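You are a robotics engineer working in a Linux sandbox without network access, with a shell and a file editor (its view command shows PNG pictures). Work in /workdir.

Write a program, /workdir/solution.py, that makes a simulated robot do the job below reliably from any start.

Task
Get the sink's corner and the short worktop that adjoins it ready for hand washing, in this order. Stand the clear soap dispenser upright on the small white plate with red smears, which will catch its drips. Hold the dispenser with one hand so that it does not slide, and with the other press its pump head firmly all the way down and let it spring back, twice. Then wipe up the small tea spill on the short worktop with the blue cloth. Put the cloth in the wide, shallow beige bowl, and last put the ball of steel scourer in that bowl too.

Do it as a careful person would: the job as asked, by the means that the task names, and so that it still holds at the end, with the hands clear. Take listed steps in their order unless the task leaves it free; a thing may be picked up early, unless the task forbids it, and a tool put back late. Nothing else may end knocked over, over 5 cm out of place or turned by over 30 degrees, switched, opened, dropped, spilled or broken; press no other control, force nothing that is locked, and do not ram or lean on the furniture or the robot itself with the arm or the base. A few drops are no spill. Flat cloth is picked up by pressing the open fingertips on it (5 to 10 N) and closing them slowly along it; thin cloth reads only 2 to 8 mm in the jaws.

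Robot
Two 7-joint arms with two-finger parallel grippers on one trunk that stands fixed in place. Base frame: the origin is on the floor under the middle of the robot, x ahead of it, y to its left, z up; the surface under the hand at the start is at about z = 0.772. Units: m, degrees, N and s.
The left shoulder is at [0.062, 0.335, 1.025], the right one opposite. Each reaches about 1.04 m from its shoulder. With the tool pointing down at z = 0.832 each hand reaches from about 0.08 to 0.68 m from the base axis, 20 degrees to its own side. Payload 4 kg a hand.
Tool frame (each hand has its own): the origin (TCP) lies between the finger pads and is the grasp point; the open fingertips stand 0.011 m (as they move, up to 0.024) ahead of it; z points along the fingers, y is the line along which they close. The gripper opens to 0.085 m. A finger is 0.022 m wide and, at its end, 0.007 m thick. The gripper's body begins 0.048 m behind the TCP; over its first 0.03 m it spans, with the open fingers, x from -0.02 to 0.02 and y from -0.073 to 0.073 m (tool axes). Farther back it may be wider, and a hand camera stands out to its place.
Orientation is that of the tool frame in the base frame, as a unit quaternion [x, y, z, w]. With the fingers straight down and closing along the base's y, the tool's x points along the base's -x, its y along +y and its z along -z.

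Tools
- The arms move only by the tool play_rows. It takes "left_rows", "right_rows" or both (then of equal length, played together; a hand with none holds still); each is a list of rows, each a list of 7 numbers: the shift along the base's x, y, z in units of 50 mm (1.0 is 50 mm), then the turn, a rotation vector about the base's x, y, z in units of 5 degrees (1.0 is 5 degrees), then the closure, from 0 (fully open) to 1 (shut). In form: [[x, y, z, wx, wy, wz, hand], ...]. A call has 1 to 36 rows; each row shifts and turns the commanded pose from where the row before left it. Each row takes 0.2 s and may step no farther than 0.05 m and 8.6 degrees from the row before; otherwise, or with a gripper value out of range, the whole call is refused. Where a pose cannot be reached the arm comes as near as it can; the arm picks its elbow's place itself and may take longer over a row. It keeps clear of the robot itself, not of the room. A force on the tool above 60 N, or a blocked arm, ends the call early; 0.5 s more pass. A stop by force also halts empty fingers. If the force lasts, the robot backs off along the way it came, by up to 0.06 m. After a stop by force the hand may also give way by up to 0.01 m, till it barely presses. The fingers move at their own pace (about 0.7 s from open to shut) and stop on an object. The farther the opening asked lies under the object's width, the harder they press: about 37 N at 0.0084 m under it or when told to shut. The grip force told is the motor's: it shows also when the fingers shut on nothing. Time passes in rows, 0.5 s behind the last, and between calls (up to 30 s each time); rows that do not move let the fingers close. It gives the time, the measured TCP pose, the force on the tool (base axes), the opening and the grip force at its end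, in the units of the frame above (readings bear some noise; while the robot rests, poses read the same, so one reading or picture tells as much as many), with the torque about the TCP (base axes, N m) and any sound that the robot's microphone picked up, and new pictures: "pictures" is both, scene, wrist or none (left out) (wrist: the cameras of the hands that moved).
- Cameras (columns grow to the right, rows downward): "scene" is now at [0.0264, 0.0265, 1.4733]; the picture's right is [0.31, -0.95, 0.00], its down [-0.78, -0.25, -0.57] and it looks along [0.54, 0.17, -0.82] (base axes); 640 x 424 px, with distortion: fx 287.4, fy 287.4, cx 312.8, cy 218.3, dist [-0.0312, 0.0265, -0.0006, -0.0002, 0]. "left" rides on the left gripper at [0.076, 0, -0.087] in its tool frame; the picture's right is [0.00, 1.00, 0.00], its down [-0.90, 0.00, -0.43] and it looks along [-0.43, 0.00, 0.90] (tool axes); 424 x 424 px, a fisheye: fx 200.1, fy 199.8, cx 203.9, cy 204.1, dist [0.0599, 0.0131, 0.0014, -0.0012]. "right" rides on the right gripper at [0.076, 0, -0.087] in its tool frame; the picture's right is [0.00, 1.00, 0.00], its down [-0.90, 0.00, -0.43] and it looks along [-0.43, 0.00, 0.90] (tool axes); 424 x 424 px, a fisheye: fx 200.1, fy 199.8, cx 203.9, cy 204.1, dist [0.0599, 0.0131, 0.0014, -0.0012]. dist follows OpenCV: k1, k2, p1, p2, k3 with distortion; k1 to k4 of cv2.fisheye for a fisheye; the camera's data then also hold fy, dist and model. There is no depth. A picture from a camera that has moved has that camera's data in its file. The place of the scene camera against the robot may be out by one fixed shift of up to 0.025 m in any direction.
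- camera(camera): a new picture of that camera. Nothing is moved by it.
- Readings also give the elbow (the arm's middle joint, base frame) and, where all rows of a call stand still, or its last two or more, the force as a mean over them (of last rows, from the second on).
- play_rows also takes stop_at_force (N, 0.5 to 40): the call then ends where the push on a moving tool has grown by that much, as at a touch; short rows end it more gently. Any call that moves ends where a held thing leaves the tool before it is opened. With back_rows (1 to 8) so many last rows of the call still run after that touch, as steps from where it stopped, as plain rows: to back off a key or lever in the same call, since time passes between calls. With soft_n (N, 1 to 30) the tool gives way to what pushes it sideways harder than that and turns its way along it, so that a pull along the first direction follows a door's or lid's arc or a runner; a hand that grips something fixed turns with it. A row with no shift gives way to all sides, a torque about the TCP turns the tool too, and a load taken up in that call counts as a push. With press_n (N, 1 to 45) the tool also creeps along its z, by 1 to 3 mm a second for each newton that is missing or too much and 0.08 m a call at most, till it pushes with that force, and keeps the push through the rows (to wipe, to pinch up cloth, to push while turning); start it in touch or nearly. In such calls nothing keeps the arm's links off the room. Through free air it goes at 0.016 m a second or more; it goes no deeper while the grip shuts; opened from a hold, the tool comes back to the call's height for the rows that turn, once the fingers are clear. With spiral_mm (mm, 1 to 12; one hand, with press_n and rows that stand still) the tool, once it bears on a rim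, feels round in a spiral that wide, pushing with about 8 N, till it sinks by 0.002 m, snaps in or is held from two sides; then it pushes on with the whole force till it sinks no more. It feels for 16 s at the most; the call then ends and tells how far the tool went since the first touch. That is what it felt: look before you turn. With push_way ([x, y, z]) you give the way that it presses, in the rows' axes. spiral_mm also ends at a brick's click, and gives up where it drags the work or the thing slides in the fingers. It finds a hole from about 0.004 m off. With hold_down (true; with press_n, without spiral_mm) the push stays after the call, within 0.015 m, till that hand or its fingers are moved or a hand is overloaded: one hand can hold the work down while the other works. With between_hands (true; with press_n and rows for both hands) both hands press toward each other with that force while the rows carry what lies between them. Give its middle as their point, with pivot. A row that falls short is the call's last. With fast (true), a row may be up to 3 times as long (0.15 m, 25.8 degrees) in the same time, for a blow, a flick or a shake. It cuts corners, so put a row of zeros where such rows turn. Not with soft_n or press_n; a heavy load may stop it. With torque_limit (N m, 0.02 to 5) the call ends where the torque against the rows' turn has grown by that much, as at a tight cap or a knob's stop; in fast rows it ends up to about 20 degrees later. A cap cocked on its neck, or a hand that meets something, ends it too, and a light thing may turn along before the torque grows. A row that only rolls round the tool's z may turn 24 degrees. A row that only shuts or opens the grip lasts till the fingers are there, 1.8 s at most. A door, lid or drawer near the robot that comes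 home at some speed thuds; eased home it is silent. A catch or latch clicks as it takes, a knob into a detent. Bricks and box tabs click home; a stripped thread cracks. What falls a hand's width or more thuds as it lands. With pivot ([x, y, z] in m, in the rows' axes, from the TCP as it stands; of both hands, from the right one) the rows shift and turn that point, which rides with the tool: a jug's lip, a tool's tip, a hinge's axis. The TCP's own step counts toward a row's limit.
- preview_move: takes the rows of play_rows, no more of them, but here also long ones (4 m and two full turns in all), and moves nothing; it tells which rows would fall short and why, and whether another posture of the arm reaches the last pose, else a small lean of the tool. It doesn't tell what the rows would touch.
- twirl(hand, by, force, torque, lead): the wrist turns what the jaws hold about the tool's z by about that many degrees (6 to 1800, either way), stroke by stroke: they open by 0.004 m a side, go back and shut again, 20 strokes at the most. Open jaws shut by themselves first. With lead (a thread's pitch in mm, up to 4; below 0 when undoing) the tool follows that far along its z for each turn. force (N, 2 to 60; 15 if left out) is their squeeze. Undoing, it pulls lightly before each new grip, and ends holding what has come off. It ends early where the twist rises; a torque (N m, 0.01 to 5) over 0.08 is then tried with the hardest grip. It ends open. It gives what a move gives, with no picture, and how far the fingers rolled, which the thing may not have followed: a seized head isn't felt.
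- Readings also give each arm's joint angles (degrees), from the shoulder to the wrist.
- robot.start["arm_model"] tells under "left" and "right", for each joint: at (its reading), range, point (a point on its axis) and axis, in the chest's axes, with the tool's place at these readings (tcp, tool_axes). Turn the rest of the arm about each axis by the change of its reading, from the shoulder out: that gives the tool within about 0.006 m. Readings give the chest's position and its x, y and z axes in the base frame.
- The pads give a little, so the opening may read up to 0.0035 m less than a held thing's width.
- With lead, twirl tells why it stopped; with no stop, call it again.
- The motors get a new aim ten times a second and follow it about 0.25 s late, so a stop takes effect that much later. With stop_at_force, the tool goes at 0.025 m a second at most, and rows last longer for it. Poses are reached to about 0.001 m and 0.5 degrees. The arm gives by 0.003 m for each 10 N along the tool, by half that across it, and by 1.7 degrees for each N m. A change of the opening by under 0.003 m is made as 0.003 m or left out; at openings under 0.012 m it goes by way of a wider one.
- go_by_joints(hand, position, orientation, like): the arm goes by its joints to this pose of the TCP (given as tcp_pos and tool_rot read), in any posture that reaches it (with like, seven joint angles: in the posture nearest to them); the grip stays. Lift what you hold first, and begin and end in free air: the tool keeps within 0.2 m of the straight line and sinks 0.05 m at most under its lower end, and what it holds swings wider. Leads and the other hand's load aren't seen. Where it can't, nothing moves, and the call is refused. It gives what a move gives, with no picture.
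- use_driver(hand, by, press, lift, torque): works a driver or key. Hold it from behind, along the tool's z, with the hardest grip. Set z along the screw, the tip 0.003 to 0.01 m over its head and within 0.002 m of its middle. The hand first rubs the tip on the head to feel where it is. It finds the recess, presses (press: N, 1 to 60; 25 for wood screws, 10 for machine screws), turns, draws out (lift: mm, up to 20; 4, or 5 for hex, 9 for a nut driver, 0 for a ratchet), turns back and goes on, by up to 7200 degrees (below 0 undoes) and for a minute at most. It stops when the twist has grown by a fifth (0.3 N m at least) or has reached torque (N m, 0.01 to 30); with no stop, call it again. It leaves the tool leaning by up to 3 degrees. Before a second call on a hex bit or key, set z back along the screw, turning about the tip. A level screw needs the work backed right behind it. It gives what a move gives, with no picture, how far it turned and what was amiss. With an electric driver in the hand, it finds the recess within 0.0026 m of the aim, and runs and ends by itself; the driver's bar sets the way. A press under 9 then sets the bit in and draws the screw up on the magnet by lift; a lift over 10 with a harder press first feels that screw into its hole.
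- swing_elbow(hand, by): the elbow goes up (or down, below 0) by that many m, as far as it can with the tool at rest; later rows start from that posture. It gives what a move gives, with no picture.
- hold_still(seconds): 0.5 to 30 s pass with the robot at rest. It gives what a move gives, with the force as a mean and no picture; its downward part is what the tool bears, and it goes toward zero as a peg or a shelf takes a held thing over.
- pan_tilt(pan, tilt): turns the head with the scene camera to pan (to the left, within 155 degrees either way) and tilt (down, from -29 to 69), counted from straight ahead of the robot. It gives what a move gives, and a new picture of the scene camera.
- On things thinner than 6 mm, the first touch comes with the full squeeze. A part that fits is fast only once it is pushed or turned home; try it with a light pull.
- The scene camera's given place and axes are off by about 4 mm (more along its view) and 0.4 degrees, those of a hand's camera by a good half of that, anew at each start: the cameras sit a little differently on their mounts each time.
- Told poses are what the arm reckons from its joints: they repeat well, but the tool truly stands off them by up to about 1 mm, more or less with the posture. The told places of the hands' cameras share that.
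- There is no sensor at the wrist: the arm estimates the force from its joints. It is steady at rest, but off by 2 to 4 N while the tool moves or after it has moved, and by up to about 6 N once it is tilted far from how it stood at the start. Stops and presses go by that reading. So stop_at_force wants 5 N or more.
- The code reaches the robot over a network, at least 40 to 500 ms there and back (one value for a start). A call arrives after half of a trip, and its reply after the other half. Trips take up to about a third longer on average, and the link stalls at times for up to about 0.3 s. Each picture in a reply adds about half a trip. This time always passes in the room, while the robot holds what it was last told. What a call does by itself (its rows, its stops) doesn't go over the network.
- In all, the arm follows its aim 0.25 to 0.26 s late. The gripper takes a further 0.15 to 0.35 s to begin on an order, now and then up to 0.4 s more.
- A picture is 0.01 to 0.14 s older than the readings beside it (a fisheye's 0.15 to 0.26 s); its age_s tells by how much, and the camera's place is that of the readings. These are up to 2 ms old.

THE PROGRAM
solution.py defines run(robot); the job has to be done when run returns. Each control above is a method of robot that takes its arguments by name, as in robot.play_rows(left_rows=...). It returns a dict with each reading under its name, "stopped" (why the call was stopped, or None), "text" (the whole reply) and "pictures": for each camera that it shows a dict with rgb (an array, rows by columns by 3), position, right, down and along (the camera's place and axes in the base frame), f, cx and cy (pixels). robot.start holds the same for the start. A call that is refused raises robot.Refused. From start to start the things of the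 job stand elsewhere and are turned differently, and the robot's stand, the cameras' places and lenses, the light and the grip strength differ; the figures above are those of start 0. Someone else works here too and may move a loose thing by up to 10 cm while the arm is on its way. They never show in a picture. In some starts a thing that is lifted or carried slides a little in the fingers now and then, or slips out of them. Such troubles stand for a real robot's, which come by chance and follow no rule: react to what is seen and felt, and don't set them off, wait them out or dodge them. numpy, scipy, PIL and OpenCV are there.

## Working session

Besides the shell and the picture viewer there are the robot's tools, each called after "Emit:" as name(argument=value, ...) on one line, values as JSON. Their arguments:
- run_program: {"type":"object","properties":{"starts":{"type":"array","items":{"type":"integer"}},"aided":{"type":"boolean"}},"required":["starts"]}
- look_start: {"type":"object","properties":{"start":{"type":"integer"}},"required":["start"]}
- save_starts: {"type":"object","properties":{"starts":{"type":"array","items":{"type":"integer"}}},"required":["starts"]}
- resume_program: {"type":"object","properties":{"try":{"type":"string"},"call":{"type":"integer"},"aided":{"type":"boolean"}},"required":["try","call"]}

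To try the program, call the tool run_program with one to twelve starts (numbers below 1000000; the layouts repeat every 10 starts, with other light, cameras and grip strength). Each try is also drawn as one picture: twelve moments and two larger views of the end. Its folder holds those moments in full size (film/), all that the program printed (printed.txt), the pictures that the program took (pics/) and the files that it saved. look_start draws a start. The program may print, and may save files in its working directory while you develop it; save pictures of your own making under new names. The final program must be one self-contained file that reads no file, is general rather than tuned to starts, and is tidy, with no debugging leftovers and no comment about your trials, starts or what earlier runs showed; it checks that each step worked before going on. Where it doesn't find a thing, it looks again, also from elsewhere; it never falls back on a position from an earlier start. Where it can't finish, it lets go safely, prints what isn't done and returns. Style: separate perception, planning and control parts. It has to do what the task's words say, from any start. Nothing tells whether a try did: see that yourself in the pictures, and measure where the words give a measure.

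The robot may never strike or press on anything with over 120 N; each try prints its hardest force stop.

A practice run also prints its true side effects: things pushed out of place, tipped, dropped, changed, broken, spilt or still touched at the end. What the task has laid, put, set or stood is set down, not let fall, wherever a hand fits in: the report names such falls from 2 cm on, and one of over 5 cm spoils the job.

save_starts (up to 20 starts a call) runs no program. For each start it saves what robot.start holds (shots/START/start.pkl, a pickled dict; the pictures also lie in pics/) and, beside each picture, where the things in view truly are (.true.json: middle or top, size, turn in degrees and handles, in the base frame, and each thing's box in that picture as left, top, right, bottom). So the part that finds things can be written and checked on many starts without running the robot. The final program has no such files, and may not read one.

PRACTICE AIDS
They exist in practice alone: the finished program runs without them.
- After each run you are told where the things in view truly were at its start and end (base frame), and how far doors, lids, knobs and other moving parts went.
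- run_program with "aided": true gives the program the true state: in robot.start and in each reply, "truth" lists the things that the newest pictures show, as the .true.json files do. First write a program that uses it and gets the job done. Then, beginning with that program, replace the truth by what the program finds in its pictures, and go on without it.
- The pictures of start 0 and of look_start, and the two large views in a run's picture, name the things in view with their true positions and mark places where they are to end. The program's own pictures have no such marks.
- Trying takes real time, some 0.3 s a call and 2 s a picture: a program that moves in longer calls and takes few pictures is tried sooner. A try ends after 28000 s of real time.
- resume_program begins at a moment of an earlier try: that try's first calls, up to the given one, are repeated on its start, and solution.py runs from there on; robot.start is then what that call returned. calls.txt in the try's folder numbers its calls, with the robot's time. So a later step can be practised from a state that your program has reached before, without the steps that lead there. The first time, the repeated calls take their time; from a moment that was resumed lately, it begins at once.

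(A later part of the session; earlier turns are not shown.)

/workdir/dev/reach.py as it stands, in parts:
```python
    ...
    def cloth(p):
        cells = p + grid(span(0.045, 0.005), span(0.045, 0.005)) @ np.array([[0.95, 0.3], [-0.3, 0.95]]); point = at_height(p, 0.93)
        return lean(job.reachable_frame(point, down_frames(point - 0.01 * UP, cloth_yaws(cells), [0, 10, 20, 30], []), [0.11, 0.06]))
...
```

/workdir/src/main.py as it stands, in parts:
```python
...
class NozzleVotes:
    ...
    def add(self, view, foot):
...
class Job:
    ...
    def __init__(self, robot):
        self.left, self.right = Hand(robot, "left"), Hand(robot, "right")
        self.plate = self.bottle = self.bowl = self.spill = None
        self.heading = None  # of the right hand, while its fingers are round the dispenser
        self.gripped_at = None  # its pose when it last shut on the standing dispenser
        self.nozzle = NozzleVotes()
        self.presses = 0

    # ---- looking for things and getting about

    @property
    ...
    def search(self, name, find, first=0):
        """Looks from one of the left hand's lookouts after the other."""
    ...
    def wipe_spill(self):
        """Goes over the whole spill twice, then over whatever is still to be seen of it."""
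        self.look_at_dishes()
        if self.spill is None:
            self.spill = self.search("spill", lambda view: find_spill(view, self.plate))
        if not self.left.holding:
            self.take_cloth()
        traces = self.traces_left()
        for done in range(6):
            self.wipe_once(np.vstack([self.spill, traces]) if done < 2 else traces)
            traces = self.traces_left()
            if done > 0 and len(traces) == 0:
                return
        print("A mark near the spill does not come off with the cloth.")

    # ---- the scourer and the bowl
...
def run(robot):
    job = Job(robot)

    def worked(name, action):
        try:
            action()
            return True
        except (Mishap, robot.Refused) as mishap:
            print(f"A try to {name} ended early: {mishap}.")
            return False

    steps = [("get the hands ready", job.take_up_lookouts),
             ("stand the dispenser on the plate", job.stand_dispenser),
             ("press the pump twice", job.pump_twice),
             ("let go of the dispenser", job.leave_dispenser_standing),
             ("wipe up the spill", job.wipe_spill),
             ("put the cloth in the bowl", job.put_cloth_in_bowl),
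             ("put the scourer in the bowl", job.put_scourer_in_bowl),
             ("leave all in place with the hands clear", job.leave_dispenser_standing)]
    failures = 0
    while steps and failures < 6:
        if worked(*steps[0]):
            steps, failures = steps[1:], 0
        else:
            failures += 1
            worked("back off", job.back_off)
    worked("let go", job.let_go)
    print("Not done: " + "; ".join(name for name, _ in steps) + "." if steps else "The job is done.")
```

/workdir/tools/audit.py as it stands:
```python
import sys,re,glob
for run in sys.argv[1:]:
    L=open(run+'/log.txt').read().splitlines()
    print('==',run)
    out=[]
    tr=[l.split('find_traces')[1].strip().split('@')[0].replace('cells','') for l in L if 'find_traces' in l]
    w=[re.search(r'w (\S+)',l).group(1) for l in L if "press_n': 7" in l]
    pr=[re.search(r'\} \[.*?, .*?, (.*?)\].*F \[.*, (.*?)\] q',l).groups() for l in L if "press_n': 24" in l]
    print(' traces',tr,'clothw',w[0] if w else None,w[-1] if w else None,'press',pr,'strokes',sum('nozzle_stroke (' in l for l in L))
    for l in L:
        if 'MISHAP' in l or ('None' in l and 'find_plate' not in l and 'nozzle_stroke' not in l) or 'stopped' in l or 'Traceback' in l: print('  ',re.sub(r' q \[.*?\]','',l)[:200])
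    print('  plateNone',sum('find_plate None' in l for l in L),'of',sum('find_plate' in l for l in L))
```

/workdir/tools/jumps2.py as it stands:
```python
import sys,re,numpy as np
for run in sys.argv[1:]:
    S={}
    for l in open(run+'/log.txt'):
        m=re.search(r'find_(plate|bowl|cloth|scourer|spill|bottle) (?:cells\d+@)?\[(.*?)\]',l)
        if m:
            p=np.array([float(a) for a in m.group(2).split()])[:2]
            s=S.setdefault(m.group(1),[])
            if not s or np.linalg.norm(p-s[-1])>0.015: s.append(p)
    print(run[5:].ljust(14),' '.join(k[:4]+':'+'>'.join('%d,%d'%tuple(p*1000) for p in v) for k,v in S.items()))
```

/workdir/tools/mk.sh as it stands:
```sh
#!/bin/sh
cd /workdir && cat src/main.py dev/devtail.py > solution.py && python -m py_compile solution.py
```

```bash
cd /workdir && python tools/audit.py runs/026_* 2>&1 | cut -c1-170 | tail -70; python tools/jumps2.py runs/026_*; cat dev/devtail.py
```

```text
== runs/026_start1039
 traces ['679', '0', '0'] clothw 0.0063 0.0019 press [('1.0829', '23.7'), ('1.0828', '23.3')] strokes 1
     31.3 c37    R 10 {'stop_at_force': 8} [0.4494, -0.077, 0.9751] w 0.0633 F [-1.2, 0.1, 0.6] stopped in row 7 (right hand): the force on the tool changed by as much as
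    152.9 c139   find_scourer None
  plateNone 0 of 12
== runs/026_start2071
 traces ['664', '0', '0'] clothw 0.0021 0.0021 press [('1.0828', '23.2'), ('1.0826', '23.8')] strokes 0
    137.8 c128   find_scourer None
  plateNone 0 of 12
== runs/026_start6010
 traces ['691', '0', '0'] clothw 0.0068 0.0068 press [('1.0832', '24.4'), ('1.083', '24.3')] strokes 1
  plateNone 0 of 12
== runs/026_start6121
 traces ['667', '0', '0'] clothw 0.0072 0.0072 press [('1.0828', '23.8'), ('1.083', '23.2')] strokes 0
    138.0 c127   find_scourer None
  plateNone 0 of 12
== runs/026_start6232
 traces ['675', '0', '0'] clothw 0.002 0.002 press [('1.0824', '24.4'), ('1.0823', '24.3')] strokes 0
    154.5 c127   find_scourer None
  plateNone 0 of 12
== runs/026_start6343
 traces ['727', '0', '0'] clothw 0.0069 0.0063 press [('1.0827', '23.8'), ('1.0827', '24.2')] strokes 1
    149.9 c138   find_scourer None
  plateNone 0 of 12
== runs/026_start6454
 traces ['717', '0', '0'] clothw 0.0065 0.0021 press [('1.0827', '24.9'), ('1.0827', '23.7')] strokes 3
    201.8 c161   find_scourer None
  plateNone 0 of 12
== runs/026_start6565
 traces ['674', '0', '0'] clothw 0.0075 0.0075 press [('1.0837', '24.3'), ('1.0839', '24.1')] strokes 0
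    171.7 c130   find_scourer None
  plateNone 0 of 12
== runs/026_start6676
 traces ['593', '0', '0'] clothw 0.0073 0.0067 press [('1.0831', '23.7'), ('1.0829', '23.3')] strokes 3
    174.1 c159   find_scourer None
  plateNone 0 of 12
== runs/026_start6787
 traces ['590', '0', '0'] clothw 0.006 0.0021 press [('1.083', '23.2'), ('1.0831', '24.0')] strokes 2
    158.1 c148   find_scourer None
  plateNone 0 of 12
== runs/026_start6898
 traces ['668', '0', '0'] clothw 0.0044 0.0021 press [('1.0827', '23.8'), ('1.0823', '24.7')] strokes 3
    183.2 c170   find_scourer None
  plateNone 0 of 12
== runs/026_start736
 traces ['585', '0', '0'] clothw 0.0064 0.0059 press [('1.0826', '23.7'), ('1.0826', '24.0')] strokes 2
    202.8 c149   find_scourer None
  plateNone 0 of 12
026_start1039  plat:451,-81 bott:584,-262>447,-75 bowl:400,386 spil:411,147 clot:567,123>596,123>577,117>595,123>403,406 scou:782,109>396,382
026_start2071  plat:441,-30 bott:511,-205>440,-24 bowl:332,462 spil:403,198 clot:558,168>586,174>566,166>585,172>334,483 scou:722,81>331,469
026_start6010  plat:447,-82 bott:625,-196>446,-85 bowl:372,406 spil:407,148 clot:564,123>593,122>574,116>592,122>370,419 scou:670,209>695,199>369,400
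026_start6121  plat:446,-30 bott:511,-203>442,-17 bowl:336,462 spil:407,198 clot:562,168>591,174>571,167>590,173>339,474 scou:728,80>340,469
026_start6232  plat:445,-77 bott:661,-273>448,-80 bowl:370,410 spil:406,151 clot:561,127>589,127>570,120>589,126>364,445 scou:771,61>366,409
026_start6343  plat:396,-85 bott:530,-289>401,-87 bowl:406,388 spil:354,147 clot:521,124>543,124>522,118>541,123>407,395 scou:729,16>396,378
026_start6454  plat:450,-81 bott:538,-256>449,-77 bowl:384,408 spil:411,149 clot:570,125>599,125>583,123>598,128>577,119>595,124>392,407 scou:758,66>378,402
026_start6565  plat:449,-131 bott:640,-239>450,-132 bowl:352,312 spil:408,96 clot:564,79>592,72>573,66>592,71>363,328 scou:683,-39>366,320
026_start6676  plat:446,-32 bott:427,-214>446,-31 bowl:352,398 spil:409,199 clot:567,168>595,174>575,166>593,172>352,408 scou:704,61>355,387
026_start6787  plat:449,-28 bott:524,-187>450,-27 bowl:376,436 spil:410,202 clot:566,172>596,178>574,170>593,176>375,442 scou:743,175>375,428
026_start6898  plat:449,-27 bott:498,-186>444,-5>449,-20 bowl:372,418 spil:409,200 clot:565,171>593,177>573,169>592,175>372,429 scou:778,16>369,420
026_start736   plat:447,-29 bott:425,-211>443,-28 bowl:348,398 spil:408,201 clot:564,171>593,177>573,168>591,173>355,399 scou:701,65>347,383


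# ===== development wrapper (not part of the final program) =====
import pickle as _pk, time as _time, traceback as _tb
_run = run
def run(robot):
    log = open('log.txt', 'w'); st = dict(t=0, n=0, truth={}, last=robot.start, calls=0)
    def L(*a): print('%6.1f c%d' % (st['t'], st['calls']), *a, file=log, flush=True)
    def fmt(o):
        if isinstance(o, np.ndarray) and o.ndim == 2: return 'cells%d@%s' % (len(o), o.mean(0).round(4) if len(o) else '')
        return o.round(4) if isinstance(o, np.ndarray) else o
    class Proxy:
        start = robot.start; Refused = robot.Refused
        def __getattr__(s, name):
            def call(**kw):
                r = getattr(robot, name)(**kw); st['calls'] += 1
                for t in r.get('truth', []) or []: st['truth'][t['name']] = t
                if 't' in r and 'left_tcp_pos' in r: st['t'] = r['t']; st['last'] = r
                if name == 'camera':
                    st['n'] += 1
                    _pk.dump(dict(st['last'], pictures=r['pictures'], truth=r.get('truth', []), alltruth=st['truth'], tag=st.get('tag')), open('rep_%03d.pkl' % st['n'], 'wb'))
                    L('  pic', st['n'], kw['camera'], ' '.join('%s%s' % (t['name'].split()[-1][:4], t['centre']) + ('y%d' % (t['yaw'] - 61) if 'disp' in t['name'] else '') for t in r.get('truth', []) if 'pump' not in t['name'] and t['name'].split()[-1] in ('dispenser','plate','cloth','bowl','scourer')))
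                elif name == 'preview_move':
                    if 'short' in r['text']: L('  preview', r['text'][:150])
                else:
                    h = 'left' if 'left_rows' in kw or kw.get('hand') == 'left' else 'right'
                    L('  ', h[0].upper(), len(kw.get(h + '_rows', [])), {k: v for k, v in kw.items() if k in ('press_n', 'stop_at_force')} or '', r[h + '_tcp_pos'], 'w', r[h + '_width'], 'F', r[h + '_contact_force'], 'q', [round(a) for a in r[h + '_joint angles']], r['stopped'] or '')
                return r
            return call
    g = globals()
    for name in [n for n in g if n.startswith('find_') or n in ('pump_depth', 'nozzle_stroke')]:
        def wrapf(f, name):
            def w(*a, **k):
                o = f(*a, **k); L(' ', name, fmt(o)); return o
            return w
        g[name] = wrapf(g[name], name)
    _add = NozzleVotes.add
    def add(s, *a):
        b = s.votes.copy(); _add(s, *a); d = s.votes - b; L('  nozzle', s.AZIMUTHS[d.argmax()], round(d.max(), 2), '->', s.azimuth, s.sure)
    NozzleVotes.add = add
    for name in ['stand_dispenser', 'reach_round_bottle', 'carry_bottle_to_plate', 'aim_nozzle', 'pump_twice', 'wipe_spill', 'take_cloth', 'wipe_once', 'put_cloth_in_bowl', 'take_scourer', 'put_in_bowl', 'back_off', 'let_go', 'leave_dispenser_standing']:
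        def wrapm(f, name):
            def w(s, *a, **k):
                st['tag'] = name; L('==', name)
                try: return f(s, *a, **k)
                except Mishap as e: L('!! MISHAP', name, e); raise
            return w
        setattr(Job, name, wrapm(getattr(Job, name), name))
    try: _run(Proxy())
    except Exception: L(_tb.format_exc()); raise
    print('t', st['t'], 'pics', st['n'], 'calls', st['calls'])
```

```bash
cd /workdir && ls tools dev && cat > tools/hang.py <<'E'
import sys,re
for r in sys.argv[1:]:
    z=None;out=[];on=False;w=None
    for l in open(r+'/log.txt'):
        if '== carry_bottle' in l: on=True
        if '== aim_nozzle' in l or '== pump' in l: on=False
        m=re.search(r' R \d+ .*?\[([-\d.]+), ([-\d.]+), ([-\d.]+)\] w ([\d.]+)',l)
        if m: z=float(m.group(3)); w=float(m.group(4))
        m=re.search(r'find_bottle_in_hand \[\s*([-\d.]+)\s+([-\d.]+)\s+([-\d.]+)',l)
        if m and on: out.append('%s:%.1f'%(l.split()[0],1000*(z-float(m.group(3)))))
    print(r[5:],' '.join(out))
E
python tools/hang.py runs/025_* runs/026_*; ls -d runs/*_start2071 runs/*_start2067 runs/*_start736 runs/*_start1039
```

```text
dev:
cam.py
data.py
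deg.py
devtail.py
dropper.py
e1.py
e2.py
e3.py
e4.py
e5.py
e6.py
e7.py
k1.py
k2.py
kin.py
lib0.py
p1.py
prelude.py
reach.py
t1.py
t10.py
t11.py
t12.py
t13.py
t14.py
t15.py
t16.py
t17.py
t18.py
t19.py
t2.py
t20.py
t21.py
t22.py
t23.py
t3.py
t30.py
t31.py
t4.py
t5.py
t6.py
t7.py
t8.py
t9.py

tools:
audit.py
camstats.py
crop.py
ends.py
expo.py
jumps.py
jumps2.py
mk.sh
moves.py
reps.py
sheet.py
summ.py
zoom.py
025_start2067 18.0:60.5 19.8:60.5 21.8:60.5 23.8:60.5 26.0:61.5 28.1:62.5 30.2:61.5 36.2:61.5
025_start4100 22.8:60.9 25.6:60.9 29.2:60.9 32.4:61.5 35.5:60.5 38.7:60.9 41.9:60.9 49.2:60.9
025_start4211 18.2:64.9 19.9:65.5 21.8:64.9 23.9:65.5 25.7:64.5 27.6:64.9 29.5:70.5 34.6:70.5
025_start4322 25.3:63.9 26.9:63.9 30.1:63.9 31.8:63.7 33.6:63.9 35.4:64.3 37.1:63.9 41.5:63.3
025_start4433 22.1:62.3 24.9:63.1 28.7:62.9 31.8:62.3 35.0:62.3 38.1:62.9 41.2:63.5 47.8:63.9
025_start4544 21.8:62.5 24.5:62.7 27.7:63.5 30.7:62.3 33.7:63.5 36.7:62.9 39.7:62.5 45.9:62.9
025_start4655 23.7:63.5 26.6:63.9 30.7:63.9 34.0:62.9 37.2:63.5 40.5:63.5 43.8:63.3 50.3:63.9
025_start4766 19.9:61.7 22.0:61.9 24.4:61.5 26.8:61.9 29.2:61.5 31.6:61.5 34.1:61.5 39.3:61.9
025_start4877 17.3:62.5 19.2:61.9 21.1:62.3 23.1:62.3 25.0:62.3 27.1:62.5 29.0:62.3 33.9:62.9
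025_start4988 16.8:61.7 18.4:62.1 20.3:61.9 22.1:61.9 23.9:61.9 25.8:61.3 27.6:61.5 31.7:62.3
025_start5099 16.6:61.3 18.3:61.7 20.8:61.3 22.7:60.9 24.6:61.5 26.5:61.5 28.4:60.9 33.0:59.9
025_start5110 19.9:62.1 22.2:62.1 25.1:62.1 27.7:61.7 30.2:61.7 32.7:61.9 35.2:62.5 41.4:62.5
026_start1039 16.6:60.7 18.2:61.1 20.5:60.1 22.2:60.3 23.9:60.7 25.7:67.3 27.4:67.3 32.4:68.5
026_start2071 17.1:61.1 18.9:61.3 20.7:60.9 22.5:60.9 24.3:61.5 26.1:61.5 27.9:61.5 32.5:61.3
026_start6010 16.5:62.9 18.0:62.9 20.1:63.1 21.9:63.1 23.6:63.5 25.3:62.9 27.0:63.3 31.5:62.3
026_start6121 16.8:59.9 18.3:59.9 20.1:59.5 21.8:59.5 23.6:59.3 25.3:59.5 27.1:59.5 31.3:60.3
026_start6232 26.0:62.7 27.8:62.7 31.2:62.9 33.2:62.9 35.2:62.9 37.2:62.3 39.2:62.9 43.9:62.9
026_start6343 16.7:65.3 18.3:64.9 20.8:64.9 22.5:65.3 24.2:64.5 26.1:64.9 27.8:64.9 31.8:65.3
026_start6454 18.2:59.9 20.2:61.1 22.7:60.3 25.0:60.9 27.2:60.7 29.5:60.9 31.8:60.5 37.0:60.9
026_start6565 27.2:63.3 29.3:63.5 32.1:63.3 34.3:62.7 36.6:62.9 38.8:63.3 41.1:62.9 47.0:63.3
026_start6676 16.5:62.3 18.2:62.3 20.1:61.9 22.0:61.9 23.9:61.9 25.7:61.9 27.6:61.5 32.3:61.9
026_start6787 17.1:60.9 18.6:60.9 20.4:60.9 22.1:60.9 23.8:61.3 25.6:60.9 27.3:60.9 31.9:61.7
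026_start6898 16.8:57.3 18.3:57.3 20.1:57.3 21.8:57.3 23.6:57.5 25.4:57.5 27.1:56.9 31.6:57.9
026_start736 20.9:60.3 23.4:60.3 26.2:60.3 28.9:60.5 31.6:60.5 34.3:60.3 37.0:60.5 42.8:60.5
runs/012_start1039
runs/012_start736
runs/018_start2067
runs/018_start2071
runs/025_start2067
runs/026_start1039
runs/026_start2071
runs/026_start736
```

```bash
cd /workdir && for r in runs/018_start2071 runs/018_start2067 runs/012_start736; do echo "#### $r"; awk '/== carry_bottle/{on=1} on{print; n++} n>34{exit}' $r/log.txt | grep -v " pic " | sed -e 's/ q \[[^]]*\]//' | cut -c1-190; done
```

```text
#### runs/018_start2071
  16.8 c15 == carry_bottle_to_plate
  16.8 c16   find_bottle_in_hand [ 0.5121 -0.2055  0.8999]
  18.5 c18    R 4  [0.5116, -0.2051, 0.9942] w 0.0633 F [-0.6, -0.9, 2.3] 
  18.5 c19   find_bottle_in_hand [ 0.5119 -0.2065  0.9077]
  19.6 c20    R 2  [0.5118, -0.2051, 0.99] w 0.0633 F [-1.2, -1.0, 2.9] 
  21.0 c21    R 4 {'stop_at_force': 8} [0.5119, -0.2049, 0.9867] w 0.0633 F [-1.5, -0.3, 5.8] 
  22.2 c22    R 1  [0.5118, -0.2049, 0.9857] w 0.0851 F [-1.3, -0.4, 5.3] 
  22.2 c22 !! MISHAP carry_bottle_to_plate the dispenser has slid down in the fingers
  22.2 c22 !! MISHAP stand_dispenser the dispenser has slid down in the fingers
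  22.2 c22 == back_off
  24.2 c23    R 7  [0.4936, -0.3119, 1.0064] w 0.0851 F [-1.3, 0.6, 3.3] 
  25.6 c24    R 4  [0.4933, -0.3119, 1.118] w 0.0851 F [-1.0, 0.2, 3.9] 
  27.1 c25    R 5  [0.4599, -0.4197, 1.14] w 0.0851 F [0.6, 0.3, 2.4] 
  27.1 c25 == stand_dispenser
  27.1 c26   find_plate [ 0.442 -0.028]
  27.1 c26 == reach_round_bottle
  27.1 c27   find_bottle [ 0.5115 -0.202   0.9   ]
  27.1 c27   nozzle 69.0 0.19 -> 69.0 False
  29.4 c29    R 4  [0.4882, -0.3336, 1.0959] w 0.0851 F [-1.0, -0.8, 3.7] 
  29.4 c30   find_bottle [ 0.5115 -0.2045  0.9   ]
  29.4 c30   nozzle 60.0 0.14 -> 69.0 False
  31.1 c31    R 4  [0.4855, -0.356, 1.0194] w 0.0851 F [-1.7, 0.8, 3.6] 
  31.1 c32   find_bottle [ 0.5105 -0.207   0.9   ]
  31.1 c32   nozzle 57.0 0.15 -> 57.0 True
  32.7 c33    R 4  [0.4974, -0.2805, 0.9744] w 0.0851 F [-1.9, -0.1, 3.9] 
  32.7 c34   find_bottle [ 0.511 -0.207  0.9  ]
  32.7 c34   nozzle 264.0 0.11 -> 57.0 True
  35.0 c35    R 7  [0.5124, -0.203, 0.9617] w 0.0851 F [-1.0, -0.1, 5.4] 
#### runs/018_start2067
  17.6 c15 == carry_bottle_to_plate
  17.6 c16   find_bottle_in_hand [ 0.5223 -0.1895  0.9012]
  19.5 c18    R 4  [0.5245, -0.1854, 0.9939] w 0.0641 F [0.9, -0.9, -2.1] 
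  19.5 c19   find_bottle_in_hand [ 0.5222 -0.1887  0.9332]
  21.8 c20    R 4  [0.5086, -0.1529, 0.9951] w 0.0641 F [0.9, -1.6, -0.7] 
  21.8 c21   find_bottle_in_hand [ 0.5065 -0.1603  0.901 ]
  23.2 c22    R 4  [0.5089, -0.1534, 1.0274] w 0.0532 F [0.5, -2.1, 0.7] stopped in row 4 (right hand): the held thing left the tool; the commanded pose is now the measured one
  23.2 c22 !! MISHAP carry_bottle_to_plate the right hand was stopped: stopped in row 4 (right hand): the held thing left the tool; the commanded pose is now the measured one
  23.2 c22 !! MISHAP stand_dispenser the right hand was stopped: stopped in row 4 (right hand): the held thing left the tool; the commanded pose is now the measured one
  23.2 c22 == back_off
  24.6 c23    R 33 {'stop_at_force': 8} [0.5085, -0.1535, 1.0276] w 0.0336 F [-0.9, -2.6, 0.0] stopped in row 3 (right hand): the force on the tool changed by as much as was asked; the comma
  26.0 c24    R 1  [0.5085, -0.1535, 1.0275] w 0.0851 F [-0.7, -2.5, -0.4] 
  28.0 c25    R 7  [0.4903, -0.2605, 1.0471] w 0.0851 F [0.2, -1.4, 0.0] 
  29.3 c26    R 3  [0.4908, -0.26, 1.1187] w 0.0851 F [-1.9, -1.4, -0.1] 
  31.2 c27    R 6  [0.4594, -0.4205, 1.1393] w 0.0851 F [1.2, 1.2, -0.5] 
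  31.2 c27 == stand_dispenser
  31.2 c28   find_plate [ 0.448 -0.031]
  31.2 c28 == reach_round_bottle
  31.2 c29   find_bottle [ 0.5065 -0.1565  0.9   ]
  31.2 c29   nozzle 207.0 0.52 -> 207.0 True
  34.0 c31    R 5  [0.4862, -0.2882, 1.0963] w 0.0851 F [-1.0, 0.8, 0.1] 
  34.0 c32   find_bottle [ 0.507  -0.1585  0.9   ]
  34.0 c32   nozzle 195.0 0.39 -> 204.0 True
  35.8 c33    R 4  [0.4834, -0.3105, 1.0189] w 0.0851 F [-0.5, 0.4, 0.3] 
  35.8 c34   find_bottle [ 0.507 -0.158  0.9  ]
  35.8 c34   nozzle 153.0 0.51 -> 204.0 True
  37.5 c35    R 4  [0.495, -0.2316, 0.9747] w 0.0851 F [0.8, -1.6, -0.8] 
#### runs/012_start736
  20.7 c15 == carry_bottle_to_plate
  20.7 c16   find_bottle_in_hand [ 0.425  -0.2144  0.9014]
  24.2 c18    R 4  [0.4255, -0.211, 0.9951] w 0.0636 F [-0.5, 0.8, -0.4] 
  24.2 c19   find_bottle_in_hand [ 0.4255 -0.2169  0.9022]
  26.0 c20    R 2  [0.4253, -0.2111, 0.9969] w 0.0636 F [0.3, 2.2, -3.5] 
  27.6 c21    R 4 {'stop_at_force': 8} [0.4259, -0.2112, 0.9954] w 0.0636 F [0.6, 2.2, 4.2] 
  29.6 c22    R 1  [0.4259, -0.2111, 0.9954] w 0.0851 F [-0.2, 3.1, -1.2] 
  29.6 c22 !! MISHAP carry_bottle_to_plate the dispenser has slid down in the fingers
  29.6 c22 !! MISHAP stand_dispenser the dispenser has slid down in the fingers
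  29.6 c22 == let_go
  31.2 c23    L 4  [0.4397, 0.1402, 1.1385] w 0.0851 F [0.2, -1.4, -0.5] 
  32.7 c24    L 3  [0.4403, 0.1404, 1.18] w 0.0851 F [-0.5, -1.4, -2.9] 
  34.9 c25    R 7  [0.4371, -0.3185, 1.0128] w 0.0851 F [0.0, 3.8, -0.7] 
  36.1 c26    R 2  [0.4382, -0.3185, 1.0149] w 0.0851 F [0.4, 1.7, -1.5] 
  37.7 c27    R 4  [0.4386, -0.3187, 1.1184] w 0.0851 F [-1.2, 1.6, -1.6] 
  39.7 c28    R 6  [0.4601, -0.4205, 1.14] w 0.0851 F [-0.3, 1.8, 0.4] 
  39.7 c28 == stand_dispenser
  39.7 c29   find_plate [ 0.446 -0.028]
  39.7 c29 == reach_round_bottle
  39.7 c30   find_bottle [ 0.4245 -0.2115  0.9   ]
  39.7 c30   nozzle 225.0 0.25 -> 225.0 False
  43.5 c32    R 5  [0.4403, -0.3438, 1.0952] w 0.0851 F [0.0, 1.4, 0.7] 
  43.5 c33   find_bottle [ 0.4245 -0.214   0.9   ]
  43.5 c33   nozzle 225.0 0.31 -> 225.0 True
  45.5 c34    R 3  [0.443, -0.3671, 1.0188] w 0.0851 F [-0.2, 2.5, -0.1] 
  45.5 c35   find_bottle [ 0.425  -0.2145  0.9   ]
  45.5 c35   nozzle 216.0 0.44 -> 225.0 True
  47.8 c36    R 4  [0.4344, -0.2886, 0.9756] w 0.0851 F [-0.7, 1.9, -0.3] 
```

```bash
cd /workdir && python - <<'E'
import re
s=open('src/main.py').read()
s=s.replace('''        self.presses = 0

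''','''        self.presses = 0
        self.passed_over = []  # what could not be finished but does not hold up the later steps

''',1)
s=s.replace('''        print("A mark near the spill does not come off with the cloth.")
''','''        self.passed_over.append("wipe off the last mark near the spill")
''',1)
s=s.replace('''    print("Not done: " + "; ".join(name for name, _ in steps) + "." if steps else "The job is done.")
''','''    undone = job.passed_over + [name for name, _ in steps]
    print(f"Not done: {'; '.join(undone)}." if undone else "The job is done.")
''',1)
open('src/main.py','w').write(s)
E
diff src/main_v3.py src/main.py
python - <<'E'
import ast,re,collections
s=open('/workdir/src/main.py').read()
t=ast.parse(s)
defs=set()
for n in ast.walk(t):
    if isinstance(n,(ast.FunctionDef,ast.ClassDef)): defs.add(n.name)
    elif isinstance(n,ast.Name) and isinstance(n.ctx,ast.Store): defs.add(n.id)
    elif isinstance(n,ast.Attribute) and isinstance(n.ctx,ast.Store): defs.add(n.attr)
    elif isinstance(n,ast.alias): defs.add((n.asname or n.name))
    elif isinstance(n,ast.arg): defs.add(n.arg)
used=collections.Counter()
for n in ast.walk(t):
    if isinstance(n,ast.Name) and isinstance(n.ctx,ast.Load): used[n.id]+=1
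    elif isinstance(n,ast.Attribute) and isinstance(n.ctx,ast.Load): used[n.attr]+=1
print('unused:',[d for d in defs if not used[d]])
print('long:',[(i+1,len(l)) for i,l in enumerate(s.splitlines()) if len(l)>120])
print('lines',len(s.splitlines()), 'open(' in s, re.findall(r'truth|pickle|import os',s))
# locals unused per function
for f in ast.walk(t):
    if isinstance(f,ast.FunctionDef):
        st={n.id for n in ast.walk(f) if isinstance(n,ast.Name) and isinstance(n.ctx,ast.Store)}|{a.arg for a in f.args.args}
        ld={n.id for n in ast.walk(f) if isinstance(n,ast.Name) and isinstance(n.ctx,ast.Load)}
        u=st-ld-{'_','self'}
        if u: print(f.name,u)
E
```

```text
689a690
>         self.passed_over = []  # what could not be finished but does not hold up the later steps
1021c1022
<         print("A mark near the spill does not come off with the cloth.")
---
>         self.passed_over.append("wipe off the last mark near the spill")
1152c1153,1154
<     print("Not done: " + "; ".join(name for name, _ in steps) + "." if steps else "The job is done.")
---
>     undone = job.passed_over + [name for name, _ in steps]
>     print(f"Not done: {'; '.join(undone)}." if undone else "The job is done.")
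unused: ['_', '__init__', 'run']
long: []
lines 1154 False []
```

```bash
cd /workdir && cp src/main.py src/main_v4.py && cp src/main.py solution.py && python -c "import ast;ast.parse(open('solution.py').read());print('ok')" && tail -32 solution.py
```

```text
ok
            self.back_off()


def run(robot):
    job = Job(robot)

    def worked(name, action):
        try:
            action()
            return True
        except (Mishap, robot.Refused) as mishap:
            print(f"A try to {name} ended early: {mishap}.")
            return False

    steps = [("get the hands ready", job.take_up_lookouts),
             ("stand the dispenser on the plate", job.stand_dispenser),
             ("press the pump twice", job.pump_twice),
             ("let go of the dispenser", job.leave_dispenser_standing),
             ("wipe up the spill", job.wipe_spill),
             ("put the cloth in the bowl", job.put_cloth_in_bowl),
             ("put the scourer in the bowl", job.put_scourer_in_bowl),
             ("leave all in place with the hands clear", job.leave_dispenser_standing)]
    failures = 0
    while steps and failures < 6:
        if worked(*steps[0]):
            steps, failures = steps[1:], 0
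        else:
            failures += 1
            worked("back off", job.back_off)
    worked("let go", job.let_go)
    undone = job.passed_over + [name for name, _ in steps]
    print(f"Not done: {'; '.join(undone)}." if undone else "The job is done.")
```

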